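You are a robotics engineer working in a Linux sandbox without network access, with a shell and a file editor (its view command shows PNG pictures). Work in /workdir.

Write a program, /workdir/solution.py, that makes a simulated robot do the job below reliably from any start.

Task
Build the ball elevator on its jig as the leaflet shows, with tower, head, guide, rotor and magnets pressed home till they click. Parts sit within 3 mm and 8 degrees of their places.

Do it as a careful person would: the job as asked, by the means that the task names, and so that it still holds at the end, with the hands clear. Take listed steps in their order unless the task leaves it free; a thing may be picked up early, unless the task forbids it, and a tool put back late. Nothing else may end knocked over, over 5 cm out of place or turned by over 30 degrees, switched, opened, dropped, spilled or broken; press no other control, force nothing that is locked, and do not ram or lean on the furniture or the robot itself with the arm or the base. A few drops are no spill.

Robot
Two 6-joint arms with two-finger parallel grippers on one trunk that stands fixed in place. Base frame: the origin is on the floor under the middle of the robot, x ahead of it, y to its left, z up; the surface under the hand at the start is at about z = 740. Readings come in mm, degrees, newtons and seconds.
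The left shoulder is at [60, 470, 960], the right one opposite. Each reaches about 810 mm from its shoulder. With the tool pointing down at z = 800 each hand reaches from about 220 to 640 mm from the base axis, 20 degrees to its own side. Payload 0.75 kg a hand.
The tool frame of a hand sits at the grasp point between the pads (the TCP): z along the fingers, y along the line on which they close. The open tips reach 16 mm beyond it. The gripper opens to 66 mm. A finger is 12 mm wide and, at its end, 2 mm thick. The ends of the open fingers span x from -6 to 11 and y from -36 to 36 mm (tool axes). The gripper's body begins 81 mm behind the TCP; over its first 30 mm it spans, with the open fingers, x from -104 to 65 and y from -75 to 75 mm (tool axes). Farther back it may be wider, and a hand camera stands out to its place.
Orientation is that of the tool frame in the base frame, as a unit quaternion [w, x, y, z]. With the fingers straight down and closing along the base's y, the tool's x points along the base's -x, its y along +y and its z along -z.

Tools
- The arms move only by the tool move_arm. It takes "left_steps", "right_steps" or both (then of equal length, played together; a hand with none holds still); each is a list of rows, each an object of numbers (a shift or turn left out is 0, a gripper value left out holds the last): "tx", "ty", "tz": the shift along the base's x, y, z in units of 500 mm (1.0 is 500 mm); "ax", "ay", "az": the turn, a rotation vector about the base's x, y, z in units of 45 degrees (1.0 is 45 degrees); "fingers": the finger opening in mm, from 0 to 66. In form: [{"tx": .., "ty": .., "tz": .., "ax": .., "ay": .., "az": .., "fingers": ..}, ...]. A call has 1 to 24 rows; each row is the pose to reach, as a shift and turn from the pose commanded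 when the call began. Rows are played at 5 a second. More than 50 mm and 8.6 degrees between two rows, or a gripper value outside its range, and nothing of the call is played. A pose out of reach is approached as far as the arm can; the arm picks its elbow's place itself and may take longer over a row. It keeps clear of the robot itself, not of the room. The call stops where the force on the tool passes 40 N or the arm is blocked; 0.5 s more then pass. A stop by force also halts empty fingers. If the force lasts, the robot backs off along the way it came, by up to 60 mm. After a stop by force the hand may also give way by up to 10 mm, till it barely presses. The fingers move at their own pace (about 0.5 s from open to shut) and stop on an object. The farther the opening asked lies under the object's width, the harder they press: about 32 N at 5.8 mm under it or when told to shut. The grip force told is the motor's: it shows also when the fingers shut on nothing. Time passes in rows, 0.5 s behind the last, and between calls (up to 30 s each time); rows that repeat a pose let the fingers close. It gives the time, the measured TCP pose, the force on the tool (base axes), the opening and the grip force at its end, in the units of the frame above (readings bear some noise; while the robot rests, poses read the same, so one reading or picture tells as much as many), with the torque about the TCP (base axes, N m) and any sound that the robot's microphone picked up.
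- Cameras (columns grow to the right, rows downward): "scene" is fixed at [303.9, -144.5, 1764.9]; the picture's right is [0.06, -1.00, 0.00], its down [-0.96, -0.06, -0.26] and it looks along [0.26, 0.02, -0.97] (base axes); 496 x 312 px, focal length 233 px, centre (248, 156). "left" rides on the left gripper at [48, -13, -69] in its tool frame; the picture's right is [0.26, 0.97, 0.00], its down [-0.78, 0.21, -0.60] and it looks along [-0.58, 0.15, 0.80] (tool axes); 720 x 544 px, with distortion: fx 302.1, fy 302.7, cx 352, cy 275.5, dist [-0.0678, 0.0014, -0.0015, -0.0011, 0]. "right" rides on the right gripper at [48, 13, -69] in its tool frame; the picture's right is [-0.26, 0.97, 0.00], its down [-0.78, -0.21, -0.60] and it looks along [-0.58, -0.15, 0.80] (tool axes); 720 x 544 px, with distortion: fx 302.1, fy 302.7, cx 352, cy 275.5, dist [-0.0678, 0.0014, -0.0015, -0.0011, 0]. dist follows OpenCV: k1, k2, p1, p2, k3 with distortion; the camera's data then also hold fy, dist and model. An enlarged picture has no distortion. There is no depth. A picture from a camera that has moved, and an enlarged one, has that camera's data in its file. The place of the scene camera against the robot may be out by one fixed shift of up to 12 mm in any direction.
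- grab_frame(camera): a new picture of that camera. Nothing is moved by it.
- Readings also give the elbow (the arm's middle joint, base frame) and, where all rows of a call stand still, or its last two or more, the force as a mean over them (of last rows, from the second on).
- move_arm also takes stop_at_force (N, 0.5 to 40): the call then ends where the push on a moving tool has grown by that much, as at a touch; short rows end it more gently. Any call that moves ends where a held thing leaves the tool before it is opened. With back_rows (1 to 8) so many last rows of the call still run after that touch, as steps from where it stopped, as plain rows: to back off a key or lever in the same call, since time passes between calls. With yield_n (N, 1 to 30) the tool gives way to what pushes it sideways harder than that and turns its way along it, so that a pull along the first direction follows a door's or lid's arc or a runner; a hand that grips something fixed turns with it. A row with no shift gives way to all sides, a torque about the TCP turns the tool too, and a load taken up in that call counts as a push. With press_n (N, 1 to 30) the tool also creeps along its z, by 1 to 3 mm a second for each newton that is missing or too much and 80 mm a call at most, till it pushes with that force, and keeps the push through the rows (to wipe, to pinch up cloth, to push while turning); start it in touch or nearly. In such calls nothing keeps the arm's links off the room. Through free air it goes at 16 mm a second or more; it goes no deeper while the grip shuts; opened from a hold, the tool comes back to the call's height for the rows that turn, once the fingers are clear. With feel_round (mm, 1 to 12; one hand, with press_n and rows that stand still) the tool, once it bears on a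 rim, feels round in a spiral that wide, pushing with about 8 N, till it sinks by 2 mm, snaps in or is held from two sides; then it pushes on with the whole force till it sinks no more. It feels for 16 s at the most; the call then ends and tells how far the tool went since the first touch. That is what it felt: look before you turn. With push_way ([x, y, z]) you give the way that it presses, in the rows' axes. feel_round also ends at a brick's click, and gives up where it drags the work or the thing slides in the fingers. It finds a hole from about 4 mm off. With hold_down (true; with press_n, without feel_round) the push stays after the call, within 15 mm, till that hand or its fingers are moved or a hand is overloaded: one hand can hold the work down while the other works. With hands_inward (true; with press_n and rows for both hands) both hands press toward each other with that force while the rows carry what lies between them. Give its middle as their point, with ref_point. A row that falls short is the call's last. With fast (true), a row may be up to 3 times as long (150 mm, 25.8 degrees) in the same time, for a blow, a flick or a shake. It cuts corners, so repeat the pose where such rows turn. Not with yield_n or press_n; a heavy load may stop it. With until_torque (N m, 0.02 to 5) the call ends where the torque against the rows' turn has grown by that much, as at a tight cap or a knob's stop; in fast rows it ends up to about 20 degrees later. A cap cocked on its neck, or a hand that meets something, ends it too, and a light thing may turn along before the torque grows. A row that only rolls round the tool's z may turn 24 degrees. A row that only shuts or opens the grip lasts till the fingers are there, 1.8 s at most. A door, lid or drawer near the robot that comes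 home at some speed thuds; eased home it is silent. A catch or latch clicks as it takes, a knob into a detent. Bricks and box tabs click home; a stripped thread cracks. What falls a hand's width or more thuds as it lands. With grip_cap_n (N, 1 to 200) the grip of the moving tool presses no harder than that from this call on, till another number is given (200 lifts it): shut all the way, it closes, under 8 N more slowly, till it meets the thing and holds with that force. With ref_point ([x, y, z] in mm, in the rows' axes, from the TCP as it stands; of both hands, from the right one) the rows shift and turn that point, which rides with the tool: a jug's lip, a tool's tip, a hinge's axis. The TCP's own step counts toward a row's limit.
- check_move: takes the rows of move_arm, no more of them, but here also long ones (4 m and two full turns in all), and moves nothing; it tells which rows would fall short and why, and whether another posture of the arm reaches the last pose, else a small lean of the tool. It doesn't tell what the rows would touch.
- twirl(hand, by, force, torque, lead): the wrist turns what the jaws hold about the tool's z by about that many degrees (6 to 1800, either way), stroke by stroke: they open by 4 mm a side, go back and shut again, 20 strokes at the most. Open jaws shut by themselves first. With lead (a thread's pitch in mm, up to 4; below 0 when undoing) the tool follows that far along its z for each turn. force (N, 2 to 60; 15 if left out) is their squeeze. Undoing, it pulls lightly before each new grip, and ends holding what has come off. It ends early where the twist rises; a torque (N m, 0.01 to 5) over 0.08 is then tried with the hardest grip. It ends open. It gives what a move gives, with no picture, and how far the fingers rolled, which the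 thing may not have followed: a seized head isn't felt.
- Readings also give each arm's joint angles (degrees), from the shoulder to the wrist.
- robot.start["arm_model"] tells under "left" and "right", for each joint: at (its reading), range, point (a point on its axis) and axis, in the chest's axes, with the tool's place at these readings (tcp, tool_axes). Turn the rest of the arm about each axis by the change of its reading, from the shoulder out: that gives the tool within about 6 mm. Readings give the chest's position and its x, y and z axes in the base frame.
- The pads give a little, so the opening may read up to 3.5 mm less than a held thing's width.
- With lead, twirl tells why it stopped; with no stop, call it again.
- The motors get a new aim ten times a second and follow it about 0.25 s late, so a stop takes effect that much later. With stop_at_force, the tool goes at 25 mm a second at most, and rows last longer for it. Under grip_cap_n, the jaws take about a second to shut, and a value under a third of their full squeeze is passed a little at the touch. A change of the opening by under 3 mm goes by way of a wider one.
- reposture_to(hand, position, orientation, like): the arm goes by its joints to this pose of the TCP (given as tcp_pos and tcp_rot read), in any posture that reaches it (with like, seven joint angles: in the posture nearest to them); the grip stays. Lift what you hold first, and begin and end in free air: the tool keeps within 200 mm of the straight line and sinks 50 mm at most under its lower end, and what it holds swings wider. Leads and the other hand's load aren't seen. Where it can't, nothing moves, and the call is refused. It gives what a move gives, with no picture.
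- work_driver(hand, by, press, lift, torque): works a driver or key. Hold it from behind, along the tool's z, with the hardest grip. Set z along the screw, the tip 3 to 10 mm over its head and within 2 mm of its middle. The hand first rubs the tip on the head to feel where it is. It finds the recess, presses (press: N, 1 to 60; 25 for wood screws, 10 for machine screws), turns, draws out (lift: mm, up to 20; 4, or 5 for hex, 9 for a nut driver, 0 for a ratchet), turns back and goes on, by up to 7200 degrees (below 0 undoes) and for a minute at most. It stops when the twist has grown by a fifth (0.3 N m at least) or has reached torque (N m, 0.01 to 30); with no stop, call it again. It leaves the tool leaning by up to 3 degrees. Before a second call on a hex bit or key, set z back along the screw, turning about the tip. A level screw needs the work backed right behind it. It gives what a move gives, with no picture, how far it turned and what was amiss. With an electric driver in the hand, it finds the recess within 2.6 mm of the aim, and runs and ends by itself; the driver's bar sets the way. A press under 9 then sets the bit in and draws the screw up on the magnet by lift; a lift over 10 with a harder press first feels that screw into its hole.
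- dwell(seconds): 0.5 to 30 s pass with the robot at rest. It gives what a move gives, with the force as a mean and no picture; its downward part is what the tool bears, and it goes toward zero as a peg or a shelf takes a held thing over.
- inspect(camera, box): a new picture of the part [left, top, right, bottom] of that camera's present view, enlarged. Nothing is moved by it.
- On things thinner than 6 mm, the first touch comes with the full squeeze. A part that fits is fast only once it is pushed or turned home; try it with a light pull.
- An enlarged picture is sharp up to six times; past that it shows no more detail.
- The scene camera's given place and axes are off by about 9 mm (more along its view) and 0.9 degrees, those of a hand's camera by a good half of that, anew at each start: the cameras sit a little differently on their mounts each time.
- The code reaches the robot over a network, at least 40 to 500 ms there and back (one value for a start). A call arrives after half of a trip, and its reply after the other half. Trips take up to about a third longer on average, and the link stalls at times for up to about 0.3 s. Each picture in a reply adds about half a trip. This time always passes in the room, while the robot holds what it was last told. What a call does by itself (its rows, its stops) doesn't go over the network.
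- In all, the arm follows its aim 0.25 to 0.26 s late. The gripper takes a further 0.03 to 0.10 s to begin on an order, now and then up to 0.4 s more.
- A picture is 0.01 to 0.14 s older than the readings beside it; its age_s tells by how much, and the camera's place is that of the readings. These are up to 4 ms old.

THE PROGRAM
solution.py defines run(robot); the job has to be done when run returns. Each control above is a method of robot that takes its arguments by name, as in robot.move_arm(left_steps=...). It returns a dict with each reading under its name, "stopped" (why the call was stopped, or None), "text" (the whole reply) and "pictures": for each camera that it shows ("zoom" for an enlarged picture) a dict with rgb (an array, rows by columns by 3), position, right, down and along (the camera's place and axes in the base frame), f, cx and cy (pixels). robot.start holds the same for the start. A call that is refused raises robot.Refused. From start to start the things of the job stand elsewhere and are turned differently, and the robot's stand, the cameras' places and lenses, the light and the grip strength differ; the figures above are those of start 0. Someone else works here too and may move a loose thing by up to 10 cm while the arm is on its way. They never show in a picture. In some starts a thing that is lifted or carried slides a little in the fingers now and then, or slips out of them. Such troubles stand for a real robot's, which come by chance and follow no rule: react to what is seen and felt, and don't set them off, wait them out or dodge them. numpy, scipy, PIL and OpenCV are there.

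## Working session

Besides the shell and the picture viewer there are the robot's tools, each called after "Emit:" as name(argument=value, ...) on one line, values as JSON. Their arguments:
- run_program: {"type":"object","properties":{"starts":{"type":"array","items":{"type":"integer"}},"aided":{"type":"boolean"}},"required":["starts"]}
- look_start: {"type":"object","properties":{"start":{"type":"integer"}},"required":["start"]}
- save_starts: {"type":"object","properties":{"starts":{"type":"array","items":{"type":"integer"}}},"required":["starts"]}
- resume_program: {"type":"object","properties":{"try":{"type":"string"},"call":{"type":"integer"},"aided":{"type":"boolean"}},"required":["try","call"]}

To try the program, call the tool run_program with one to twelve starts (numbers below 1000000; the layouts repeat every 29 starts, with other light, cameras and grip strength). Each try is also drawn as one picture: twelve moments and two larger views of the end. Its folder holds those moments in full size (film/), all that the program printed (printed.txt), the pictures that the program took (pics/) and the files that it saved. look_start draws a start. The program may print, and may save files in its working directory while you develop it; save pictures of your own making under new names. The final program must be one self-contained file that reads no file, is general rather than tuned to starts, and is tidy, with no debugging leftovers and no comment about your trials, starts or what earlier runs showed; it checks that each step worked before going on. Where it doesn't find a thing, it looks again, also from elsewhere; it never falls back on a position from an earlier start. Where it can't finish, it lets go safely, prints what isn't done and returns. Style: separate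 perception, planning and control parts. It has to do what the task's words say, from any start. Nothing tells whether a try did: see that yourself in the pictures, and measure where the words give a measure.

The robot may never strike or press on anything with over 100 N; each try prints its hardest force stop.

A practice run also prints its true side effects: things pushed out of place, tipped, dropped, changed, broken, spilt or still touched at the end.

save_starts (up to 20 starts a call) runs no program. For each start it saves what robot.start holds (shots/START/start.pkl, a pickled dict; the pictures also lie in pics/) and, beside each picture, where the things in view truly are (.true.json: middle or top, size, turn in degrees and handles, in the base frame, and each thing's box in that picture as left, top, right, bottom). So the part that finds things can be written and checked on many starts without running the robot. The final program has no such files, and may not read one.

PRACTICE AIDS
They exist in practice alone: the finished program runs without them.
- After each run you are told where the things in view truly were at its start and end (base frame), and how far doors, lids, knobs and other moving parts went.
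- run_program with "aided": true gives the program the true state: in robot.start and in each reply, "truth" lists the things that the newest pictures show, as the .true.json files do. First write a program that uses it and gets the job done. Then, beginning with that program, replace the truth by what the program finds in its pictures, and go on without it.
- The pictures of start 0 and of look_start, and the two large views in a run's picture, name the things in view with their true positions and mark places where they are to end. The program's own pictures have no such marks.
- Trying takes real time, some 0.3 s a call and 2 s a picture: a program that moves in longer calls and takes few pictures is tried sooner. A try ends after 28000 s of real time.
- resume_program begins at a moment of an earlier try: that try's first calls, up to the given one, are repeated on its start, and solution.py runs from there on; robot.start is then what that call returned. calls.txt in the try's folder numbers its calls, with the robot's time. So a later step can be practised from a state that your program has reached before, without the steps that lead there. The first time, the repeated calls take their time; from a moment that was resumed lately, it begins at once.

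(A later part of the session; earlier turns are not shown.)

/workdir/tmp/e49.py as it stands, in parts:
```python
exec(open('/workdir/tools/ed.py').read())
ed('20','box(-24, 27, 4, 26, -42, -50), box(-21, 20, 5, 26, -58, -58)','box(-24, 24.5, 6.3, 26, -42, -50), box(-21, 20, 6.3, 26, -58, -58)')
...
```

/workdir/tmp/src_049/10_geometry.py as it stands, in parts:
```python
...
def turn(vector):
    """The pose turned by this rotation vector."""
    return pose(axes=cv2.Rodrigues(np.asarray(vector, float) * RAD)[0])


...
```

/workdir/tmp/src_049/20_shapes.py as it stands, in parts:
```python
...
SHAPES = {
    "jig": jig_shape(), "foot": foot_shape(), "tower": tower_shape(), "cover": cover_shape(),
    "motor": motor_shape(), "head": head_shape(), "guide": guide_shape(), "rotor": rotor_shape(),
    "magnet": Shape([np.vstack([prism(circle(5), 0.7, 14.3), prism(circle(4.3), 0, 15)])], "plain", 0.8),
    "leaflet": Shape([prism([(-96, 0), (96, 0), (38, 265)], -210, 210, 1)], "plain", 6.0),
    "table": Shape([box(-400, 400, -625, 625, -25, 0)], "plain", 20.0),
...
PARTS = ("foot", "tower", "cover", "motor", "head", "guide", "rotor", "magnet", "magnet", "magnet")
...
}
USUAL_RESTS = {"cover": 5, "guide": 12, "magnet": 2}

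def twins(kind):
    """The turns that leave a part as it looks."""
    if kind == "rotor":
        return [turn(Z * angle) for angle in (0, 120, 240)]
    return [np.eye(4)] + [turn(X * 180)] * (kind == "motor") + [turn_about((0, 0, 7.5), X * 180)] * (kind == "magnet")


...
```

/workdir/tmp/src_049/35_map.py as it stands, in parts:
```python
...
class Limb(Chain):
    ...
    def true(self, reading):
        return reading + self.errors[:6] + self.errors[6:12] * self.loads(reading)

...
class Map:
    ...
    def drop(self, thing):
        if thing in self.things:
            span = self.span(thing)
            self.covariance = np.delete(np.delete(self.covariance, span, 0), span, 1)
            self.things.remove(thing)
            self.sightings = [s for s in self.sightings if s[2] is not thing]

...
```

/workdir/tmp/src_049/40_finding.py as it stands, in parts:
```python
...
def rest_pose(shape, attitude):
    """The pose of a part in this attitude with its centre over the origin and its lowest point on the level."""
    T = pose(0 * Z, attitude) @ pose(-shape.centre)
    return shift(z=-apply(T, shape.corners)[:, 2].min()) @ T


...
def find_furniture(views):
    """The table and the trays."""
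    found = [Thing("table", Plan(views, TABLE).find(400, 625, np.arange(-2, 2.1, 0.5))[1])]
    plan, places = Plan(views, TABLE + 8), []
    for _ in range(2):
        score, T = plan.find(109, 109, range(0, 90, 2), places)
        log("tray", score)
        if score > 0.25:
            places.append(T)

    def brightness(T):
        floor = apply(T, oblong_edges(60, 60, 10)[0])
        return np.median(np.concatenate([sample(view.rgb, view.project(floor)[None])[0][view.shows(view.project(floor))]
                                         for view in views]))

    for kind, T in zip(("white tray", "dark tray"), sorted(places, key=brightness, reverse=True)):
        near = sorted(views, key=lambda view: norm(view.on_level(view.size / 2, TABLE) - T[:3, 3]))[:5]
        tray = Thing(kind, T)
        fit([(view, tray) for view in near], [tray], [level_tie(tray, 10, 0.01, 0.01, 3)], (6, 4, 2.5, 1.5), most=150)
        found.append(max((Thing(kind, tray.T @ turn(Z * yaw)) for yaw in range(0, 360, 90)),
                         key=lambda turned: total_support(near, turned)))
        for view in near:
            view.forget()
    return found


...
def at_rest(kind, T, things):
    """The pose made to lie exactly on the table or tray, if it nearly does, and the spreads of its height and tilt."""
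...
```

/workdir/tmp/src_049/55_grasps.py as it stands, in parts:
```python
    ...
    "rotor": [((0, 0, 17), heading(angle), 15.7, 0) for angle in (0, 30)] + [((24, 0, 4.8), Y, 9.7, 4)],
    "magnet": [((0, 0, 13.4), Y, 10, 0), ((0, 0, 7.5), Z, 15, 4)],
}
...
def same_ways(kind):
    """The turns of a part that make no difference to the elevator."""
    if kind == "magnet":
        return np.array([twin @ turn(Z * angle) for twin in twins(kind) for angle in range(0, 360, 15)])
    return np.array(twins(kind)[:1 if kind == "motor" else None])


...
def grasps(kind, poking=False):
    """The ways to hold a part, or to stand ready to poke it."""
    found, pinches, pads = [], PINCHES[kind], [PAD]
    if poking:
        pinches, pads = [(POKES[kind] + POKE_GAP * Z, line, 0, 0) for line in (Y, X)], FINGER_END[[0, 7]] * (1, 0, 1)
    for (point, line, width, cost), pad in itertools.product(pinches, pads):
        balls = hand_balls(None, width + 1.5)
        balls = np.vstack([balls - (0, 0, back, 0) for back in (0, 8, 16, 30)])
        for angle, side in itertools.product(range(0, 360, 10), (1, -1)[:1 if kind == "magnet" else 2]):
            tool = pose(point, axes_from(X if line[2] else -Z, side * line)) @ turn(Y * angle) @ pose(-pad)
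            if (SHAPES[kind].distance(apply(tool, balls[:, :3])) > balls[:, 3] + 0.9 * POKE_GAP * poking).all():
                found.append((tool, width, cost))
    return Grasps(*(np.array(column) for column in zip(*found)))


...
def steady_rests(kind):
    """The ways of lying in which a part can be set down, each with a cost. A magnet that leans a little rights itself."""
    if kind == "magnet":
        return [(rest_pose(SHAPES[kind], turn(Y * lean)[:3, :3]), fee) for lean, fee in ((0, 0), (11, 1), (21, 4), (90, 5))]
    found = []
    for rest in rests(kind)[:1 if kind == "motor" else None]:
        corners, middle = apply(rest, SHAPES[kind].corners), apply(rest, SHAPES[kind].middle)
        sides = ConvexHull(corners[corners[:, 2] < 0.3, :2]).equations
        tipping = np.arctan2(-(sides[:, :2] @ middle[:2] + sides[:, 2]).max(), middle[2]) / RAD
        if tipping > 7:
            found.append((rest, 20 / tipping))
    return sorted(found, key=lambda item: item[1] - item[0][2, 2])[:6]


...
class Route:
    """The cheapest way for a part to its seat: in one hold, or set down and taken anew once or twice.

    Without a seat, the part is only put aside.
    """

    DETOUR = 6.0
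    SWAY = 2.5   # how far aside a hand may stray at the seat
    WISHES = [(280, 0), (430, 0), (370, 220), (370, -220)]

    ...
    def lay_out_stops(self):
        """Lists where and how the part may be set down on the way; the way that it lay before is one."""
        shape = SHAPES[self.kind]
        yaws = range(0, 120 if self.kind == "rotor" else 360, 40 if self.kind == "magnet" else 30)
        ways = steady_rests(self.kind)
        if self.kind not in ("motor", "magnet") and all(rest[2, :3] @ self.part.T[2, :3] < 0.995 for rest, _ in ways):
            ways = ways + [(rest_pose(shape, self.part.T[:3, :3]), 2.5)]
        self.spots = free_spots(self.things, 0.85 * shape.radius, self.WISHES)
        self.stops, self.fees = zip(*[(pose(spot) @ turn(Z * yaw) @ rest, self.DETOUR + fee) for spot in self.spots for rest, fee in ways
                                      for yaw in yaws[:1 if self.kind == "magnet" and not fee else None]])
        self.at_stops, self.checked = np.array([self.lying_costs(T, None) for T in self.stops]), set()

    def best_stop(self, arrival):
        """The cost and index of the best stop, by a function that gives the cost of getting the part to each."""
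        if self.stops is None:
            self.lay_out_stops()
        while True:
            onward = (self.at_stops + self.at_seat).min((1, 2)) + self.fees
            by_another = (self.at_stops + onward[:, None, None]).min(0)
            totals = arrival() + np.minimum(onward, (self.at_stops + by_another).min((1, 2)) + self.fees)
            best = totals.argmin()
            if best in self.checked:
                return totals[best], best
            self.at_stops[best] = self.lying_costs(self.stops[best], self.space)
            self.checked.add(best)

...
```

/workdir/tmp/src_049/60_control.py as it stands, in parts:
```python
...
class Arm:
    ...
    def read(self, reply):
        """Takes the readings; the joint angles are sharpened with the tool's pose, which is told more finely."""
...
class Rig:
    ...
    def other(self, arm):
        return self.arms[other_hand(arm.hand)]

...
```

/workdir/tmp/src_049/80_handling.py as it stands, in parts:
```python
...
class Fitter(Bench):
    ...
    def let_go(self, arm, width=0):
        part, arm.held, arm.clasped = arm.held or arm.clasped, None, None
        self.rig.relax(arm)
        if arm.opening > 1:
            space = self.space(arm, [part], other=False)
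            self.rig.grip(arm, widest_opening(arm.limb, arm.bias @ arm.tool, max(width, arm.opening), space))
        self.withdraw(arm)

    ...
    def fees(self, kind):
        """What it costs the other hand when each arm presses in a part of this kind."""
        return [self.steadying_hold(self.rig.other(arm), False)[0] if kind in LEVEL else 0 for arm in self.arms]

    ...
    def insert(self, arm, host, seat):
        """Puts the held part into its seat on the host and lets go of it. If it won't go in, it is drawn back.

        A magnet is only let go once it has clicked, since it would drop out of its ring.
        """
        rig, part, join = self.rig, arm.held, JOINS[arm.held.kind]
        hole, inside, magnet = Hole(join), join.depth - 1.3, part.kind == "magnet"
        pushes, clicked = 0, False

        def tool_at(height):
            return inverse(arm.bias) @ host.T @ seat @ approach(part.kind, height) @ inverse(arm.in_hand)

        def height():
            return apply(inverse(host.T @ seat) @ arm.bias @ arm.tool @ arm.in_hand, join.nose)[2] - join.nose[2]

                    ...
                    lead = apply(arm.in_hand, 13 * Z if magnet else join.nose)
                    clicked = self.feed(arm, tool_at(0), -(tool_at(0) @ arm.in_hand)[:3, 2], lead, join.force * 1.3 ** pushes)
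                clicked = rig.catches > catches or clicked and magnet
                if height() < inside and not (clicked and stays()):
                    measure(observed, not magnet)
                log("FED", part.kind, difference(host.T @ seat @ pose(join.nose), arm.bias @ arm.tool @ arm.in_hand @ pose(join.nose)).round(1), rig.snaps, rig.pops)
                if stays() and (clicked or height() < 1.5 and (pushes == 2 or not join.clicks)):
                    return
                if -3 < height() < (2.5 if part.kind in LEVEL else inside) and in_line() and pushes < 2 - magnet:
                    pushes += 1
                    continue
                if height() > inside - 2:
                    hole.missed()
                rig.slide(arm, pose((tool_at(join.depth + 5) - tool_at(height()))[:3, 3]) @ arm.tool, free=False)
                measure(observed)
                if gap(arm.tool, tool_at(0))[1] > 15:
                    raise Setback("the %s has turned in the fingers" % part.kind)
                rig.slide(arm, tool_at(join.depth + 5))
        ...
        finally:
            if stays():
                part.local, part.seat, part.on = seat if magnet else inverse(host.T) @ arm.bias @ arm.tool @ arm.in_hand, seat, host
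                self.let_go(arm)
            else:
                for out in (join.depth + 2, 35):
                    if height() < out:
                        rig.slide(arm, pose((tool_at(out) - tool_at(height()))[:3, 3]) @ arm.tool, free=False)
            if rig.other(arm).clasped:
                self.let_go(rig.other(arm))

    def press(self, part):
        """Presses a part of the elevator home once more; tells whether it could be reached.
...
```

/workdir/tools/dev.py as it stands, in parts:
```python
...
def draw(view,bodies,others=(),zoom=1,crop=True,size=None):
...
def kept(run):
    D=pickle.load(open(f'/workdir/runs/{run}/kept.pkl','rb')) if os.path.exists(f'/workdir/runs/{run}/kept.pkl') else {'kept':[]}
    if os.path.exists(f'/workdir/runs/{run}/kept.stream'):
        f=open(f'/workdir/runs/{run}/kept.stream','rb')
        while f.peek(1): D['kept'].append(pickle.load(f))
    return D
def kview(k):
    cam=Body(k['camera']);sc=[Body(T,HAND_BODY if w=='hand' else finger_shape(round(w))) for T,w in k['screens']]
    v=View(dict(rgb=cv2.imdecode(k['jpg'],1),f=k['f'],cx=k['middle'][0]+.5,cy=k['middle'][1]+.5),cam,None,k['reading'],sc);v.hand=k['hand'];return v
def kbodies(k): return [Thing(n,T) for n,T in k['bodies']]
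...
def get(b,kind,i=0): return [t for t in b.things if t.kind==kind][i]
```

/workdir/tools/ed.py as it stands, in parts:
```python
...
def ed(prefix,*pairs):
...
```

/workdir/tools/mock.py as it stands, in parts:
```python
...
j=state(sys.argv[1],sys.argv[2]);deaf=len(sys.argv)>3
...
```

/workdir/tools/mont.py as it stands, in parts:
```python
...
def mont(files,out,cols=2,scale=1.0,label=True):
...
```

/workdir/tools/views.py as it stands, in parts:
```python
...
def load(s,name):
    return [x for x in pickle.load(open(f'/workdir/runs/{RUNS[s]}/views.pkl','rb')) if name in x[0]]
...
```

```bash
cd /workdir; grep -n "twins\|same_ways\|rests(" src/*.py | cut -c1-190; sed -n 100,281p src/70_bench.py
```

```text
src/20_shapes.py:122:def twins(kind):
src/40_finding.py:31:def rests(kind):
src/40_finding.py:38:                                                       for down in found for twin in twins(kind)):
src/40_finding.py:283:    return any(np.less(gap(A @ twin @ centre, B @ centre), (distance, angle)).all() for twin in twins(kind))
src/40_finding.py:290:    for rest in rests(kind)[:None if unusual else USUAL_RESTS.get(kind, 1)]:
src/55_grasps.py:28:def same_ways(kind):
src/55_grasps.py:31:        return np.array([twin @ turn(Z * angle) for twin in twins(kind) for angle in range(0, 360, 15)])
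src/55_grasps.py:32:    return np.array(twins(kind)[:1 if kind == "motor" else None])
src/55_grasps.py:66:    tools, widths = T @ same_ways(kind)[:, None] @ holds.tools, holds.widths
src/55_grasps.py:79:    return costs.min(0), same_ways(kind)[costs.argmin(0)]
src/55_grasps.py:101:def steady_rests(kind):
src/55_grasps.py:106:    for rest in rests(kind)[:1 if kind == "motor" else None]:
src/55_grasps.py:166:        ways = steady_rests(self.kind)
src/57_site.py:21:    for twist in same_ways(part.kind)[:24:2] if part.kind == "magnet" else same_ways(part.kind):
        if np.sum(np.greater(self.map.misses(), 8)) > 1:
            raise Setback("the jig has been moved")
        self.map.solve()

    def circle_jig(self, arm, stations):
        """Sights the jig from these stations: each an elevation, a turn aside, a distance and a roll of the wrist."""
        for elevation, aside, distance, roll in stations:
            with suppress(Setback):
                direction = self.towards(arm, self.jig.centre, elevation, aside)
                self.sight_jig(self.view(arm, self.jig.centre, 125, direction, distance, roll=roll))
            self.margin = 45.0
        self.margin = 70.0
        self.go(arm, PARKED)

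    def sight_jig(self, view, afresh=False):
        """Notes the jig in the map if the view shows it, and tells whether it does."""
        view.camera.local = view.limb.camera(view.reading)
        view.screens[0].local = inverse(view.limb.mount)
        found = find_jig(view, self.built)
        if found is None:
            keep("nojig", view)
            return False
        T, traces = found
        if self.jig is None:
            self.jig, afresh = Thing("jig", T), True
            self.things.append(self.jig)
        if afresh:
            self.jig.local = pose(np.r_[T[:2, 3], TABLE], axes_from(Z, T[:3, 1]))
            self.map.add(self.jig)
        if np.greater(gap(self.jig.T, T), (150, 90)).any():
            return False
        self.map.note(view, self.jig, T, traces)
        self.map.solve(keep_open=True)
        return True

    def spot_jig(self, arm, around):
        for step, aside in ((0 * X, 0), (0 * X, 60), (100 * X, -40), (-100 * X, 40), (120 * Y, 0), (-120 * Y, 0)):
            if self.sight_jig(self.view(arm, around + step, 220, self.towards(arm, around + step, 72, aside), 400), True):
                return
        raise Setback("the jig can't be found")

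    def locate_jig(self):
        """Finds the jig anew, from high up."""
        self.margin = 70.0
        try:
            self.spot_jig(self.nearest_arm(self.jig.centre), self.jig.centre)
            for arm, aside in itertools.product(self.arms, (45, -45)):
                self.sight_jig(self.view(arm, self.jig.centre, 115, self.towards(arm, self.jig.centre, 55, aside), 280))
        finally:
            self.margin = 22.0
            self.map.solve()
        log("jig at", self.jig.T[:2, 3], turn_of(self.jig.T)[2])

    def nearest_arm(self, point):
        """The arm that suits a look at this point: a free one, and then the nearer one."""
        return min(self.arms, key=lambda arm: norm(arm.limb.shoulder - point) + 1000 * (arm.held is not None))

    def missing(self):
        kinds = [thing.kind for thing in self.things]
        return [kind for kind in dict.fromkeys(PARTS) if kinds.count(kind) < PARTS.count(kind)]

    def sweep(self, aside=0.0):
        """Views that together cover the table."""
        views, middle = [], next((thing.centre[1] for thing in self.things if thing.kind == "table"), -20)
        for arm in self.arms:
            for x, y in ((590, 90), (340, 90), (340, 290), (590, 290), (580, 470), (340, 460)):
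                target = np.array([x, y * SIDE[arm.hand] + middle, TABLE])
                with suppress(Setback):
                    views.append(self.view(arm, target, 165, self.towards(arm, target, 72, aside), 300))
            self.go(arm, PARKED)
        return views

    def survey(self):
        """Finds the leaflet, the table, the trays and then the parts."""
        back = np.array([760, -40, TABLE + 90])
        self.things.append(find_leaflet([self.view(arm, back, None, self.towards(arm, back, 35, 20 * SIDE[arm.hand]), 520)
                                         for arm in reversed(self.arms)]))
        views = self.sweep()
        self.things += find_furniture(views)
        self.margin = 45.0
        self.follow_clues(views)
        self.search()
        self.margin = 22.0

    def search(self):
        """Looks all over the table for the missing parts."""
        for aside in (40, -40):
            if self.missing():
                self.follow_clues(self.sweep(aside))

    def search_near(self, point):
        arm, place = self.nearest_arm(point), np.r_[point[:2], TABLE]
        if self.missing():
            self.follow_clues([self.view(arm, place, 165, self.towards(arm, place, 68, aside), 300) for aside in (0, 70, -70)])

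    def forget(self, thing):
        self.things = [other for other in self.things if thing not in other.chain()]
        self.map.drop(thing)

    def lose(self, thing):
        """Forgets a part that isn't where it was, and looks for it."""
        self.forget(thing)
        self.search_near(thing.centre)

    def find_again(self, part):
        if not self.pinpoint(part):
            self.lose(part)

    def follow_clues(self, views):
        """Takes a close look at each place where these views show something unknown, till all parts are found."""
        clues, puzzles = Clues(views, self.lying), []
        while self.missing() and len(puzzles) < 6:
            place, mark = clues.take()
            log("clue", place, mark)
            if mark < 0.22:
                break
            thing = self.identify(place, unusual=len(self.missing()) < 2)
            if thing is None:
                puzzles.append(place)
            else:
                clues.explain(thing)
        for place, aside in itertools.product(puzzles[:3], (50, -50)):
            if self.missing():
                self.identify(place, aside, unusual=True)

    def identify(self, place, aside=0.0, unusual=False):
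        """The missing part that lies at this place, if any; it joins the known things."""
        arm = self.nearest_arm(place)
        try:
            wide = self.view(arm, place, 115, self.towards(arm, place, 68, aside), 240)
        except Setback:
            return None
        close, found = self.rig.look(arm, place, 48), []
        keep("wide", wide, place=place), keep("close", close, place=place)
        green = green_middle(wide, place)
        for kind in self.missing():
            shape = SHAPES[kind]
            spot, reach = (green, 0.4 * shape.radius + 5) if shape.colour == "green" else (place, 0.9 * shape.radius + 5)
            if spot is not None:
                view = wide if shape.radius > 35 else close
                score, thing = guesses(view, kind, spot, self.things, reach, unusual)[0]
                taken = any(other.distance(apply(thing.T, (shape.skin + shape.centre) / 2)).min() < 0
                            for other in self.things if other.kind in PARTS)
                log("   try", kind, score, looks_like(view, thing), taken)
                if score > 0.45 and not taken and (shape.colour == "green" or looks_like(view, thing)):
                    found.append((score - 0.3 * (kind == "magnet"), thing))
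        for _, thing in sorted(found, key=first, reverse=True)[:2]:
            self.things.append(thing)
            if self.pinpoint(thing):
                return thing
            self.things.remove(thing)
        return None

    def pinpoint(self, thing):
        """Looks at a loose part from three sides and settles its pose; tells whether it is there."""
        arm, views = self.nearest_arm(thing.centre), []
        for elevation, aside in ((72, 0), (50, 65), (50, -65)):
            with suppress(Setback):
                direction = self.towards(arm, thing.centre, elevation, aside)
                views.append(self.view(arm, thing.centre, thing.shape.radius + 12, direction, 170 + thing.shape.radius, 30))
        if not views:
            return False
        score, T = best_pose(views, thing, self.things)
        resting, *spreads = at_rest(thing.kind, T, self.things)
        log("pinpoint", thing.kind, score, spreads, resting[:3, 3], "rise", resting[2, 3] - T[2, 3])
        for view in views:
            keep("pin", view, Thing(thing.kind, T))
        if score < SURE[thing.kind]:
            return False
        thing.local = resting
        self.map.add(thing, *spreads)
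        for view in views:
            seen = Thing(thing.kind, T)
            traces, _ = fit([(view, seen)], [seen], [Tie(seen, (1, 1))], (1.2, 0.7), self.near(thing), 150)
            self.map.note(view, thing, seen.T, traces)
        self.map.solve()
        return True

    def near(self, thing):
        return [other for other in self.lying
                if other is not thing and other.kind in PARTS and norm(other.centre - thing.centre) < 150]
```

```bash
cd /workdir; export OMP_NUM_THREADS=1; cat > tmp/ends.py <<'E'
exec(open('/workdir/tools/dev.py').read())
ims=[]
for run in ('049_start67','049_start98','049_start57','048_start69'):
    D=kept(run)
    ks=[k for k in D['kept'] if k['tag'] in('pin','glance') and k['bodies'] and k['bodies'][0][0]=='magnet' and abs(k['bodies'][0][1][2,2])<.3]
    print(run,[(k['tag'],k['call']) for k in ks])
    for k in (ks[:3]+[k for k in ks if k['tag']=='glance'][-2:]):
        ims.append(draw(kview(k),[],kbodies(k),crop=False,size=300))
mont(ims,'/workdir/tmp/a.png',5)
E
timeout 100 python3 tmp/ends.py; python3 - <<'E'
import json,glob
for s in (9,11,28,0):
    for f in glob.glob(f'/workdir/shots/{s}/**/*scene*.true.json',recursive=True)[:1]:
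        d=json.load(open(f)); d=d if isinstance(d,list) else d.get('things',d)
        for t in d:
            if 'magnet' in str(t.get('name')): print(s,t)
E
sed -n 10,45p src/57_site.py; sed -n 120,127p src/20_shapes.py; sed -n 28,45p src/40_finding.py
```

```text
049_start67 [('pin', 133), ('pin', 133), ('pin', 133), ('glance', 944), ('glance', 947)]
049_start98 [('pin', 152), ('pin', 152), ('pin', 152), ('glance', 716), ('pin', 723), ('pin', 723), ('pin', 723), ('pin', 738), ('pin', 738), ('pin', 738), ('pin', 827), ('pin', 827), ('pin', 827), ('glance', 832), ('glance', 835), ('pin', 859), ('pin', 859), ('pin', 859), ('glance', 863), ('glance', 867)]
049_start57 [('pin', 122), ('pin', 122), ('pin', 122)]
048_start69 [('pin', 132), ('pin', 132), ('pin', 132), ('glance', 708), ('glance', 711), ('pin', 1166), ('pin', 1166), ('pin', 1166), ('glance', 1198), ('glance', 1201)]
9 {'name': 'rod magnet', 'centre': [550.0, 150.0, 747.0], 'size': [10.0, 10.0, 15.0], 'yaw': 116.0, 'tilt': 0, 'foot_top_z': [740.0, 755.0]}
9 {'name': 'rod magnet', 'centre': [411.0, 102.0, 745.0], 'size': [10.0, 10.0, 15.0], 'yaw': 5.0, 'tilt': 90, 'foot_top_z': [738.0, 752.0], 'box': [314, 228, 322, 235]}
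9 {'name': 'rod magnet', 'centre': [366.0, -8.0, 747.0], 'size': [10.0, 10.0, 15.0], 'yaw': 116.0, 'tilt': 0, 'foot_top_z': [740.0, 755.0], 'box': [361, 211, 367, 220]}
11 {'name': 'rod magnet', 'centre': [459.0, 97.0, 747.0], 'size': [10.0, 10.0, 15.0], 'yaw': -3.0, 'tilt': 0, 'foot_top_z': [740.0, 755.0], 'box': [220, 189, 226, 198]}
11 {'name': 'rod magnet', 'centre': [514.0, 126.0, 745.0], 'size': [10.0, 10.0, 15.0], 'yaw': -3.0, 'tilt': 90, 'foot_top_z': [739.0, 751.0], 'box': [188, 190, 196, 198]}
11 {'name': 'rod magnet', 'centre': [575.0, 171.0, 747.0], 'size': [10.0, 10.0, 15.0], 'yaw': 59.0, 'tilt': 0, 'foot_top_z': [740.0, 755.0], 'box': [151, 191, 157, 200]}
0 {'name': 'rod magnet', 'centre': [582.0, 15.0, 747.0], 'size': [10.0, 10.0, 15.0], 'yaw': 10.0, 'tilt': 0, 'foot_top_z': [740.0, 755.0]}
0 {'name': 'rod magnet', 'centre': [660.0, 130.0, 747.0], 'size': [10.0, 10.0, 15.0], 'yaw': 33.0, 'tilt': 0, 'foot_top_z': [740.0, 755.0]}
    for kind in PARTS:
        host = next(thing for thing in things if thing.kind == JOINS[kind].host)
        place = sum(thing.kind == kind for thing in things)
        things.append(Thing(kind, turn(Z * 120 * place) @ JOINS[kind].seat, host))
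    return things


def clear_grasps(limb, part, others, fitting=True):
    """The tool poses in which a part can be put in, or only held, among these other things, and their costs."""
    holds, space, found = grasps(part.kind), Space(others), []
    costs = np.where(holds.costs < ONLY_TO_CARRY, holds.costs / 2 + fitting * fitting_costs(part.kind, holds.tools), np.inf)
    for twist in same_ways(part.kind)[:24:2] if part.kind == "magnet" else same_ways(part.kind):
        for tool, width, cost in zip(part.T @ twist @ holds.tools, holds.widths, costs):
            if np.isfinite(cost) and space.gaps(placed(hand_balls(limb, width + 6) * (1, 1, 1, 1.3), tool[None]), 5).min() > 1:
                found.append((tool, cost + 0.5 * (1 + tool[2, 2]) + 0.5 * (1 + tool[:3, 2] @ part.T[:3, 2])))
    return [np.array(column) for column in zip(*found)]


def on_table(places):
    """Poses on the table for a stack of (x, y, yaw)."""
    return poses(np.insert(places[..., :2], 2, TABLE, axis=-1), spin(2, places[..., 2]))


def jig_gaps(places, points):
    """How far the jig, at each of these places, stays from the nearest of the points, seen from above."""
    local = (points[:, :2] - places[..., None, :2]) @ spin(2, places[..., 2])[..., :2, :2]
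    return (norm(np.maximum(np.abs(local) - (67.5, 47.5), 0), axis=-1) - 7.5).min(-1)


class Site:
    """Judges places (x, y, yaw) of the jig by how well the arms reach all that has to be done on it."""

    def __init__(self, limbs):
        self.limbs, things = limbs, blueprint(pose(MIDDLE))
        self.steps = [clear_grasps(limbs[0], part, things[:count]) for count, part in enumerate(things) if count]
        self.steadying = clear_grasps(limbs[0], things[2], things[:2] + things[3:], False)


def twins(kind):
    """The turns that leave a part as it looks."""
    if kind == "rotor":
        return [turn(Z * angle) for angle in (0, 120, 240)]
    return [np.eye(4)] + [turn(X * 180)] * (kind == "motor") + [turn_about((0, 0, 7.5), X * 180)] * (kind == "magnet")



@lru_cache(maxsize=None)
def rests(kind):
    """The poses in which a part can lie on a level surface."""
    shape = SHAPES[kind]
    hull, found = ConvexHull(shape.corners), []
    for corners, plane in sorted(zip(shape.corners[hull.simplices], hull.equations), key=lambda face: face[1][2]):
        shares = np.linalg.solve((corners - shape.middle).T, plane[:3])
        if shares.min() > -0.03 * shares.sum() and all(angle_between(twin[:3, :3] @ plane[:3], down) > 9
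                                                       for down in found for twin in twins(kind)):
            found.append(plane[:3])
    if kind == "magnet":
        found = [-Z, X]
    return [rest_pose(shape, turn(turn_between(down + 1e-9 * X, -Z))[:3, :3]) for down in found]


def blobs(mask, least):
```

View /workdir/tmp/a.png

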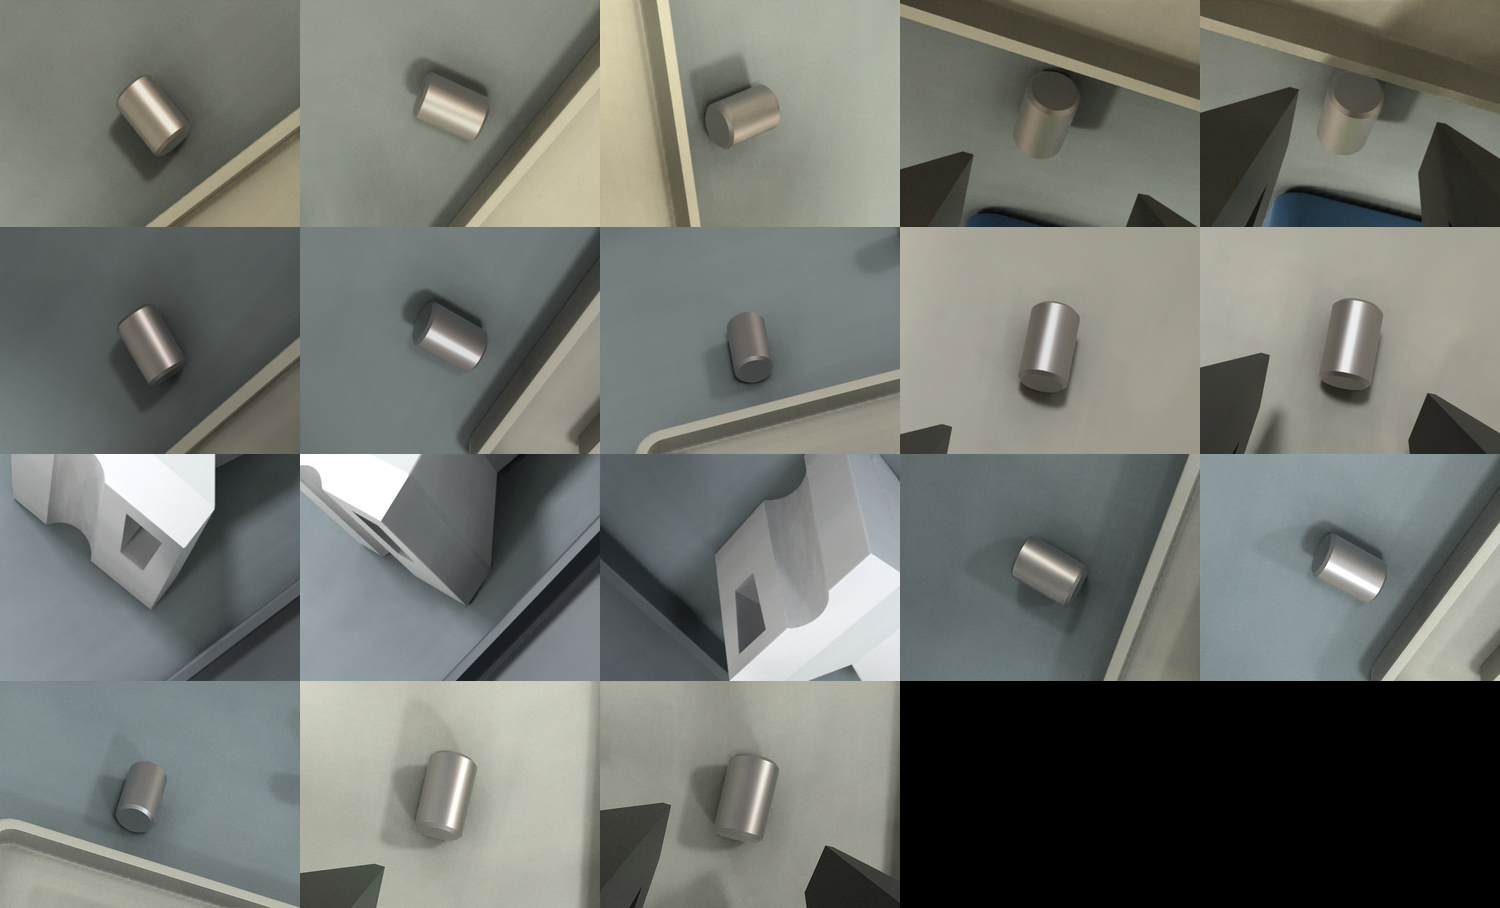

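```bash
cd /workdir; sed -n 276,400p src/40_finding.py; sed -n 440,491p src/40_finding.py; grep -n "class Thing" -A16 src/*.py | cut -d- -f3-; sed -n 1,30p src/70_bench.py; cat src/00_head.py; for r in 049_start57 048_start26 048_start27 047_start46 048_start62; do grep "FED magnet" runs/$r/log.txt | sed 's/.*\[//' | awk '{printf "%s/%s ", $3,$(NF-1)}'; echo; done
```

```text
    return T


def same_pose(kind, A, B, distance, angle):
    centre = pose(SHAPES[kind].centre)
    if kind == "magnet":
        return gap(A @ centre, B @ centre)[0] < distance and abs(A[:3, 2] @ B[:3, 2]) > np.cos(angle * RAD)
    return any(np.less(gap(A @ twin @ centre, B @ centre), (distance, angle)).all() for twin in twins(kind))


def guesses(view, kind, spot, things, reach, unusual=False):
    """The likeliest poses of a part that lies within reach (mm) of the spot, each with its quality, the best first."""
    shape, trials = SHAPES[kind], []
    matcher = Matcher(view, shape.colour, view.f / norm(spot - view.eye) * np.clip(shape.radius / 24, 0.6, 2))
    for rest in rests(kind)[:None if unusual else USUAL_RESTS.get(kind, 1)]:
        upright = abs(rest[2, 2]) > 0.99
        period = {"magnet": 10 if upright else 180, "rotor": 120 if upright else 360}.get(kind, 360)
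        for yaw in range(0, period, 12):
            thing = Thing(kind, shift(*spot[:2], level_at(spot, things)) @ turn(Z * yaw) @ rest)
            score, thing.local = matcher.slide(thing, reach)
            trials.append((score, thing))
    chosen = []
    for _, thing in sorted(trials, key=first, reverse=True)[:40]:
        if len(chosen) < 8 and not any(same_pose(kind, thing.T, other.T, 5, 14) for other in chosen):
            chosen.append(thing)
    near = [thing for thing in things if thing.kind in PARTS and norm(thing.centre - spot) < 150]
    for thing in chosen:
        thing.local = laid_down(view, thing, things)
        tie = level_tie(thing, 6, 1, 6 if shape.colour == "green" else 2, 10)
        fit([(view, thing)], [thing], [tie], np.array([3, 2, 1.3, 0.8]) * min(1, 0.4 + shape.radius / 45), near, 100)
    return sorted(((quality(view, thing, near), thing) for thing in chosen), key=first, reverse=True)


def fit_jointly(views, thing, others, reaches=(2.5, 1.6, 1, 0.7)):
    """Fits one thing to several views, each of which may be a little off; gives the mean quality."""
    cameras = [view.camera for view in views]
    before = [camera.local for camera in cameras]
    ties = [level_tie(thing, 5, 3, 12, 12)] + [Tie(camera, (0.35, 0.06)) for camera in cameras]
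    fit([(view, thing) for view in views], [thing] + cameras, ties, reaches, others, 100)
    score = np.mean([quality(view, thing, others) for view in views])
    for camera, T in zip(cameras, before):
        camera.local = T
    return score


def best_pose(views, thing, things):
    """The pose that suits all these views best, out of the present one and those that each view suggests."""
    others = [other for other in things if other is not thing]
    near = [other for other in others if other.kind in PARTS and norm(other.centre - thing.centre) < 150]
    results, middle = [], thing.shape.centre

    def best():
        return max(results, key=first)

    def attempt(T, reaches=(3.5, 2.5, 1.6, 1, 0.7)):
        if not results or not same_pose(thing.kind, T, best()[1], 2, 7):
            trial = Thing(thing.kind, T)
            results.append((fit_jointly(views, trial, near, reaches), trial.T))

    attempt(thing.T)
    for unusual, view in itertools.product((False, True), views):
        if len(results) > 1 and best()[0] > (0.75 if unusual else 0.88):
            break
        for _, guess in guesses(view, thing.kind, thing.centre, others, 10, unusual)[:3]:
            attempt(guess.T)
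        for axis in np.eye(3):
            attempt(best()[1] @ turn_about(middle, axis * 180))
    if best()[0] < 0.75:
        for angle, azimuth in itertools.product((15, 32), range(0, 360, 60)):
            attempt(turn_about(thing.centre, heading(azimuth) * angle) @ best()[1], (5, 3.5, 2.5, 1.6, 1, 0.7))
    log("   poses", thing.kind, np.array(sorted([r[0] for r in results])[::-1][:5]))
    return best()


def at_rest(kind, T, things):
    """The pose made to lie exactly on the table or tray, if it nearly does, and the spreads of its height and tilt."""
    shape = SHAPES[kind]
    centre = apply(T, shape.centre)
    ups = np.vstack([T[:3, :3].T, -T[:3, :3].T])
    if kind == "magnet":
        ups = np.vstack([ups[[2, 5]], unit(Z - T[:3, 2] * T[2, 2] + 1e-9 * X)])
    up = ups[ups[:, 2].argmax()]
    flat = angle_between(up, Z) < (8 if kind == "magnet" else 2.5) and kind != "guide"
    if flat:
        T = turn_about(centre, turn_between(up, Z)) @ T
    corners = apply(T, shape.corners)
    lowest = corners[corners[:, 2].argmin()]
    rise = level_at(centre if flat else lowest, things) - lowest[2]
    if rise < -6:
        return T, 5.0, 20.0
    return shift(z=rise) @ T, 0.2 if flat else 1.5, 0.15 if flat else 20.0


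def surfaced(part, things):
    """A loose part's pose, raised if it is reckoned to reach into the table or tray."""
    lowest = min(apply(part.T, part.shape.corners), key=lambda corner: corner[2])
    return shift(z=max(0, min(level_at(lowest, things), level_at(part.centre, things)) - lowest[2])) @ part.T


def find_near(view, kind, T, others):
    """The quality and pose of a part that one close view shows near pose T.

    Such a view tells little of how far away a small part is, so that follows mostly from the height that it had.
    """
    shape, trials = SHAPES[kind], []
    centre = apply(T, shape.centre)
    _, slid = Matcher(view, shape.colour, 0.6 * view.f / norm(centre - view.eye)).slide(Thing(kind, T), 10, others)
    ray = apply(slid, shape.centre) - view.eye
    slid = pose(ray / ray[2] * apply(T - slid, shape.centre)[2]) @ slid
    for start, reaches, handicap in ((T, (2, 1.2, 0.7), 0), (T, (5, 3.5, 2, 1.2, 0.7), 0), (slid, (2, 1.2, 0.7), 0.08)):
        part = Thing(kind, start)
        fit([(view, part)], [part], [level_tie(part, 2, 0.7, shape.radius / 60, 2)], reaches, others, 150)
        trials.append((quality(view, part, others) - handicap, part))
    score, part = max(trials, key=first)
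    ray, weights = part.centre - view.eye, np.array([2, 2, 0.7]) ** -2.0
    farther = ray @ (weights * (centre - part.centre)) / (ray @ (weights * ray) + (shape.radius / 0.2) ** 2)
    return score, pose(farther * ray) @ part.T


def in_sight(built):
    """The parts of the elevator that show enough of themselves to be measured: the head shuts the motor in."""
    return [part for part in built if part.kind != "motor" or all(other.kind != "head" for other in built)]


def seat_ties(parts, slack=1.0):
    return part if score > 0.68 else None


def hold_tie(part, tool, slack=1.0):
    """What the pads allow a held part: to slide between them, and to turn about the line on which they close."""
    twist, swivel = {"rotor": (4, 5), "magnet": (0.5, 1)}.get(part.kind, (1.5, 5))
    spreads = np.array([2 * slack, 0.3, 2 * slack, twist, swivel * slack, twist])
    return Tie(part, spreads, to=tool, axes=inverse(part.T) @ tool.T @ pose(PAD))


def sight_tie(part, tool, eye, spreads):
    """Ties a held part with spreads along and about these axes: across the line of sight, the tool's y, that line."""
    frame = inverse(part.T) @ pose(part.centre, axes_from(unit(part.centre - eye), tool.T[:3, 1]))
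    return Tie(part, spreads, to=tool, axes=frame)


def depth_tie(part, tool, eye):
    """What one camera leaves open of a held part's pose: mostly how far away it is."""
    return sight_tie(part, tool, eye, (0.2, 0.2, 1, 0.5, 0.5, 0.5) if part.kind == "magnet" else (0.2, 0.2, 2.5, 1, 2, 1))


def find_in_hand(view, kind, in_hand, others):
    """A held part's pose in the tool frame, from a view by that hand's camera: as it was, unless another is plainly better.

    A part that is mostly hidden is taken to have stayed. So are the distance and the lean of a magnet, which is too small
    to show them, as long as that fits.
    """
    tool = Body(inverse(view.limb.mount), on=view.camera)
    trace = Trace(view, Thing(kind, in_hand, tool), others, 200)
    if len(trace) < 0.3 * trace.whole:
        log("   try q", "hidden")
        return in_hand
    if kind == "magnet":
        trials = []
        for reaches in ((1, 0.6), (2.5, 1.6, 1, 0.6)):
            part = Thing(kind, in_hand, tool)
            fit([(view, part)], [part], [sight_tie(part, tool, view.eye, (1, 0.3, 0.2, 0.3, 0.3, 0.3))], reaches, others, 150)
            trials.append((quality(view, part, others) - 0.02 * gap(part.local, in_hand)[0], part.local))
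        log("   try q", "%d" % (100 * max(trials, key=first)[0]))
        if max(trials, key=first)[0] > 0.65:
            return max(trials, key=first)[1]
    trials = [(max(0.42, quality(view, Thing(kind, in_hand, tool), others) + 0.06), in_hand)]
    for x, z, angle in [(0, 0, 0)] + list(itertools.product((0, -4, 4), (0, 5, -5), (0, -12, 12, -26, 26))):
        part = Thing(kind, shift(x, 0, z) @ turn_about(PAD, Y * angle) @ in_hand, tool)
        fit([(view, part)], [part], [hold_tie(part, tool)], (2.5, 1.6, 1, 0.6)[2 * (len(trials) == 1):], others, 150)
        moved, turned = gap(pose(PAD), part.local @ inverse(in_hand) @ pose(PAD))
        score = quality(view, part, others) - 0.008 * moved
        trials.append((score * (score > 0.68 or moved < 3 and turned < 6), part.local))
        if max(trials, key=first)[0] > {2: 0.88, 3: 0.75, 7: 0.7}.get(len(trials), 1):
            break
    log("   try q", "%d/%d" % (100 * trials[0][0] - 6, 100 * max(trials[1:], key=first)[0]))
    return max(trials, key=first)[1]
src/35_map.py:49:class Thing(Body):
    """A part of the kit, or something that stands near it."""

    def __init__(self, kind, T, on=None):
        super().__init__(T, SHAPES[kind], on)
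        self.kind, self.seat = kind, None


def level_tie(body, across, height, tilt, yaw):
    """A tie to the body's present pose whose spreads are given in level axes about its centre."""
    return Tie(body, (across, across, height, tilt, tilt, yaw), axes=pose(body.shape.centre, body.T[:3, :3].T))


class Map:
    """Estimates the arms' errors and the things' poses together, from sightings by the hand cameras."""

    CAMERA_NOISE = np.diag(np.repeat([0.3, 0.1], 3) ** 2)

# ======================================================================================================
# Getting about the bench and looking round it
# ======================================================================================================

PARKED = np.array([8, -18, 102, 0, 88, 0.0])


def cone(direction, spread, rings=2):
    """A direction, and others round it up to so many degrees off."""
    axes = axes_from(direction, (0.61, 0.79, 0.02))
    return np.vstack([direction] + [heading(np.arange(6 * k) * 60 / k, 90 - spread * k / rings) @ axes.T
                                    for k in range(1, rings + 1)])


class Bench:
    """The robot together with what it knows of the things before it."""

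    def __init__(self, robot):
        self.rig = Rig(robot)
        self.arms = list(self.rig.arms.values())
        self.limbs = [arm.limb for arm in self.arms]
        self.map, self.things, self.jig, self.margin = None, [], None, 70.0

    @property
    def built(self):
        """The jig and the parts that are on it."""
        return [thing for thing in self.things if self.jig in thing.chain()]

    @property
"""Builds the ball elevator on its jig with two soft arms and their hand cameras.

Lengths are in mm and angles in degrees. A pose is a 4 x 4 matrix.
The file runs from geometry and shapes through perception and planning to control and the job itself.
"""
import itertools
from collections import Counter, namedtuple
from contextlib import suppress
from functools import cached_property, lru_cache

import cv2
import numpy as np
from scipy.spatial import ConvexHull, cKDTree
from scipy.spatial.transform import Rotation


class Setback(Exception):
    """A step didn't go as planned."""


class Missed(Setback):
    """A part wasn't where the hand came to take it."""

-3.7/5 1.1/5 -3.3/6 -5./7 
-3./5 6.7/5 -2.4/6 -4.5/7 
-3.2/5 -3.4/6 6.8/6 -2./7 
-1.9/5 1.3/5 -0.2/6 -3.1/7 
-1.7/4 0.2/4 5.9/4 3.4/4 -2.8/5 1.5/6 1.3/6 0.5/6 0.5/6 0.8/6 -3.5/7 -3.8/8 
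```

```bash
cd /workdir; export OMP_NUM_THREADS=1; python3 - <<'E'
exec(open('/workdir/tools/ed.py').read())
ed('55', '''"magnet": [((0, 0, 13.4), Y, 10, 0), ((0, 0, 7.5), Z, 15, 4)],''', '''"magnet": [((0, 0, 13.4), Y, 10, 0), ((0, 0, 1.6), Y, 10, 3), ((0, 0, 7.5), Z, 15, 4)],''',
'''np.array([twin @ turn(Z * angle) for twin in twins(kind) for angle in range(0, 360, 15)])''', '''np.array([turn(Z * angle) for angle in range(0, 360, 15)])''',
'''        for angle, side in itertools.product(range(0, 360, 10), (1, -1)[:1 if kind == "magnet" else 2]):
''', '''        angles, sides = range(0, 360, 10), (1, -1)
        if kind == "magnet":
            angles, sides = ((0,), sides) if line[2] else (angles, (1,))
        for angle, side in itertools.product(angles, sides):
''',
'''        return [(rest_pose(SHAPES[kind], turn(Y * lean)[:3, :3]), fee) for lean, fee in ((0, 0), (11, 1), (21, 4), (90, 5))]''',
'''        fees = {0: 0, 11: 1, 21: 4, 90: 5, 180: 3}
        return [(rest_pose(SHAPES[kind], turn(Y * lean)[:3, :3]), fee) for lean, fee in fees.items()]''',
'''yaws = range(0, 120 if self.kind == "rotor" else 360, 40 if self.kind == "magnet" else 30)''', '''yaws = range(0, 120 if self.kind == "rotor" else 360, 30)''',
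'''self.kind == "magnet" and not fee else None''', '''self.kind == "magnet" and abs(rest[2, 2]) > 0.999 else None''',
'''            by_another = (self.at_stops + onward[:, None, None]).min(0)
            totals = arrival() + np.minimum(onward, (self.at_stops + by_another).min((1, 2)) + self.fees)
''', '''            for _ in range(2):
                by_another = (self.at_stops + onward[:, None, None]).min(0)
                onward = np.minimum(onward, (self.at_stops + by_another).min((1, 2)) + self.fees)
            totals = arrival() + onward
''',
'''or set down and taken anew once or twice.''', '''or set down and taken anew up to three times.''')
ed('57', 'same_ways(part.kind)[:24:2] if part.kind == "magnet" else same_ways(part.kind):', 'same_ways(part.kind)[::2 if part.kind == "magnet" else 1]:')
ed('35', '''    """A part of the kit, or something that stands near it."""
''', '''    """A part of the kit, or something that stands near it."""

    patience = None   # how often a magnet may yet be pushed home in vain, before its other end is tried
''')
ed('20', '''USUAL_RESTS =''', '''PATIENT, IMPATIENT = 8, 2   # the patience with a magnet's end that is likely to be the right one, and with one that is a guess
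USUAL_RESTS =''')
ed('70', '''        resting, *spreads = at_rest(thing.kind, T, self.things)
''', '''        if thing.kind == "magnet":   # its ends look alike, so they keep the names that they had
            T = max(T @ twins("magnet"), key=lambda twin: twin[:3, 2] @ (thing.T[:3, 2] + 0.3 * Z))
            if thing.patience is None or T[:3, 2] @ thing.T[:3, 2] < 0.5:
                thing.patience = PATIENT if T[2, 2] > 0.9 else IMPATIENT
        resting, *spreads = at_rest(thing.kind, T, self.things)
''')
ed('80', '''                    return
                if -3 < height()''', '''                    return
                if magnet and height() < 2.5:
                    part.patience -= 1
                    if part.patience == 0:
                        break
                if -3 < height()''',
'''            if rig.other(arm).clasped:
                self.let_go(rig.other(arm))

    def press''', '''            if part.patience == 0:
                arm.in_hand, part.patience = arm.in_hand @ twins("magnet")[1], PATIENT
            if rig.other(arm).clasped:
                self.let_go(rig.other(arm))

    def press''',
'''since it would drop out of its ring.
''', '''since it would drop out of its ring. One that goes home without a
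        click is to be turned end for end.
''')
E
sed -i 's/if part.patience == 0:\n                        break/X/' src/80_handling.py; cat tools/mk.sh; grep -n "load\|RESUME" tools/debug.py | head; cat tools/mock.py | head -60
```

```text
#!/bin/bash
# mk.sh [RUN CALL]: debug build, optionally resuming from a saved state
cd /workdir; if [ -n "$1" ]; then ls runs/$1/state_$2.pkl; echo "RESUME = '$1/state_$2.pkl'"  > tmp/resume.py; else echo "RESUME = None" > tmp/resume.py; fi
tools/build.sh tools/debug.py tmp/resume.py exp/main.py; python3 -m pyflakes solution.py 2>/dev/null | grep -v "redefinition of unused 'run'"
45:        def persistent_load(self, p): return robot if p[0] == 'r' else SHAPES[p[1]] if p[0] == 's' else globals()[p[1]]
46:    obj, st = U(open('/workdir/runs/' + path, 'rb')).load(); _STATE.update(st)
# smoke test of the job's logic with ideal arms and no vision:  mock.py RUN CALL [deaf]
exec(open('/workdir/tools/dev.py').read())
import traceback
_STATE={'calls':0}
def save(*a): pass
def log(*a):
    if not str(a[0]).startswith('   ') or a[0] in os.environ.get('SHOW','').split(','): print(_STATE['calls'],*["%.2f"%x if isinstance(x,(float,np.floating)) else x for x in a],flush=True)
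j=state(sys.argv[1],sys.argv[2]);deaf=len(sys.argv)>3
if not hasattr(j,'reckoned'): j.reckoned=(0,0)
j.shunned={kind: np.zeros((2, len(grasps(kind).costs))) for kind in PARTS}
class R: 
    class Refused(Exception): pass
STICK*=0;DRAG*=0;STIFFNESS*=1e3;Arm.learn=lambda *a:None
for a in j.arms: a.stick*=0
j.rig.robot=R;done=set(j.built)
def play(self,moves,fingers=None,**o):
    _STATE['calls']+=1
    for arm,aims in moves.items():
        arm.aim=np.array(aims[-1]);r=arm.aim
        for _ in range(3): r=arm.aim+SAG*arm.limb.loads(r)
        lag=STICK+DRAG*np.abs(arm.limb.loads(r))
        arm.reading=np.clip(arm.reading,r-lag,r+lag)
        if fingers is not None: arm.opening=fingers if fingers>0 else W.get(arm,0) if (arm.held or arm.clasped) else 0
        p=arm.held
        if p and p not in done and JOINS[p.kind].clicks:
            for k,h,s in j.open_steps():
                if k==p.kind and norm((arm.tool@arm.in_hand-h.T@s)[:3,3])<2: done.add(p);self.snaps+=not(deaf and k!='magnet')
Rig.play=play;W={}
_seize=Fitter.seize
def seize(self,arm,part,twist,grasp,width): W[arm]=max(0,width-1);return _seize(self,arm,part,twist,grasp,width)
Fitter.seize=seize
Fitter.line_up=lambda *a,**k:None;Fitter.check_hold=lambda *a:None;Fitter.glance=lambda s,a,p,T:T
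Rig.look=lambda *a,**k:None;Bench.pinpoint=lambda s,t:setattr(t,'local',at_rest(t.kind,t.T,s.things)[0]) or True;Bench.locate_jig=lambda s:None
def fit_elevator(views,built,caught):
    for p in built[1:]: p.local=p.seat
    return {p:.9 for p in built}
def find_in_seat(*a): return None
j.rig.pops+=deaf;j.pressed.clear()
try: j.build()
except Exception: traceback.print_exc()
print(j.shortcomings())
```

```bash
cd /workdir; export OMP_NUM_THREADS=1; cat > exp/patch.py <<'E'
def _patch(j):
    j.shunned={kind: np.zeros((2, len(grasps(kind).costs))) for kind in PARTS}
    for t in j.things:
        if t.kind=='magnet' and t.patience is None and t not in j.built:
            if t.T[2,2]<-.9: t.local=t.T@twins('magnet')[1]; j.map.drop(t)
            t.patience=8 if t.T[2,2]>.9 and not any(a.held is t for a in j.arms) else 2
    for a in j.arms:
        if a.held and a.held.kind=='magnet': a.in_hand=a.in_hand@twins('magnet')[1];a.held.patience=8
E
sed -e 's/^class R: $/exec(open("\/workdir\/exp\/patch.py").read());_patch(j)\nclass R: /' tools/mock.py > tmp/mockf.py; cat exp/main.py; (timeout 200 python3 tmp/mockf.py 049_start67 1093 2>&1 | grep -v audit | cut -c1-150 | head -30) & (timeout 200 python3 tmp/mockf.py 049_start98 1032 2>&1 | grep -v audit | cut -c1-150| head -20 > tmp/o.txt); wait; echo; cat tmp/o.txt
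```

```text
def run(robot):
    robot = Spy(robot)
    job = restore(RESUME, robot) if RESUME else Job(robot)
    try: job.build()
    except BaseException: log(_tb.format_exc()[-900:])
    finally:
        print(job.shortcomings(), sum('SETBACK' in l for l in _LOG), 'setbacks; cpu', round(_time.process_time() - _T0), 'MB', _resource.getrusage(0).ru_maxrss // 1024, 'real', round(_time.time() - _W0)); dump()
Traceback (most recent call last):
  File "/workdir/tmp/mockf.py", line 40, in <module>
    try: j.build()
         ~~~~~~~^^
  File "/workdir/src/90_job.py", line 24, in build
    self.advance()
    ~~~~~~~~~~~~^^
  File "/workdir/src/90_job.py", line 42, in advance
    self.recover()
    ~~~~~~~~~~~~^^
  File "/workdir/src/90_job.py", line 224, in recover
    self.search_near(part.centre)
    ~~~~~~~~~~~~~~~~^^^^^^^^^^^^^
  File "/workdir/src/70_bench.py", line 193, in search_near
    self.follow_clues([self.view(arm, place, 165, self.towards(arm, place, 68, aside), 300) for aside in (0, 70, -70)])
    ~~~~~~~~~~~~~~~~~^^^^^^^^^^^^^^^^^^^^^^^^^^^^^^^^^^^^^^^^^^^^^^^^^^^^^^^^^^^^^^^^^^^^^^^^^^^^^^^^^^^^^^^^^^^^^^^^^^
  File "/workdir/src/70_bench.py", line 210, in follow_clues
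    clues, puzzles = Clues(views, self.lying), []
                     ~~~~~^^^^^^^^^^^^^^^^^^^
  File "/workdir/src/40_finding.py", line 189, in __init__
    gx, gy = (np.take_along_axis(g, np.hypot(*view.slopes(0)).argmax(-1)[..., None], -1)[..., 0] for g in view.slopes(0))
                                                                                                          ^^^^^^^^^^^
AttributeError: 'NoneType' object has no attribute 'slopes'
['3 magnet not in']

Traceback (most recent call last):
  File "/workdir/tmp/mockf.py", line 40, in <module>
    try: j.build()
         ~~~~~~~^^
  File "/workdir/src/90_job.py", line 24, in build
    self.advance()
    ~~~~~~~~~~~~^^
  File "/workdir/src/90_job.py", line 42, in advance
    self.recover()
    ~~~~~~~~~~~~^^
  File "/workdir/src/90_job.py", line 224, in recover
    self.search_near(part.centre)
    ~~~~~~~~~~~~~~~~^^^^^^^^^^^^^
  File "/workdir/src/70_bench.py", line 193, in search_near
    self.follow_clues([self.view(arm, place, 165, self.towards(arm, place, 68, aside), 300) for aside in (0, 70, -70)])
    ~~~~~~~~~~~~~~~~~^^^^^^^^^^^^^^^^^^^^^^^^^^^^^^^^^^^^^^^^^^^^^^^^^^^^^^^^^^^^^^^^^^^^^^^^^^^^^^^^^^^^^^^^^^^^^^^^^^
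  File "/workdir/src/70_bench.py", line 210, in follow_clues
    clues, puzzles = Clues(views, self.lying), []
                     ~~~~~^^^^^^^^^^^^^^^^^^^
  File "/workdir/src/40_finding.py", line 189, in __init__
```

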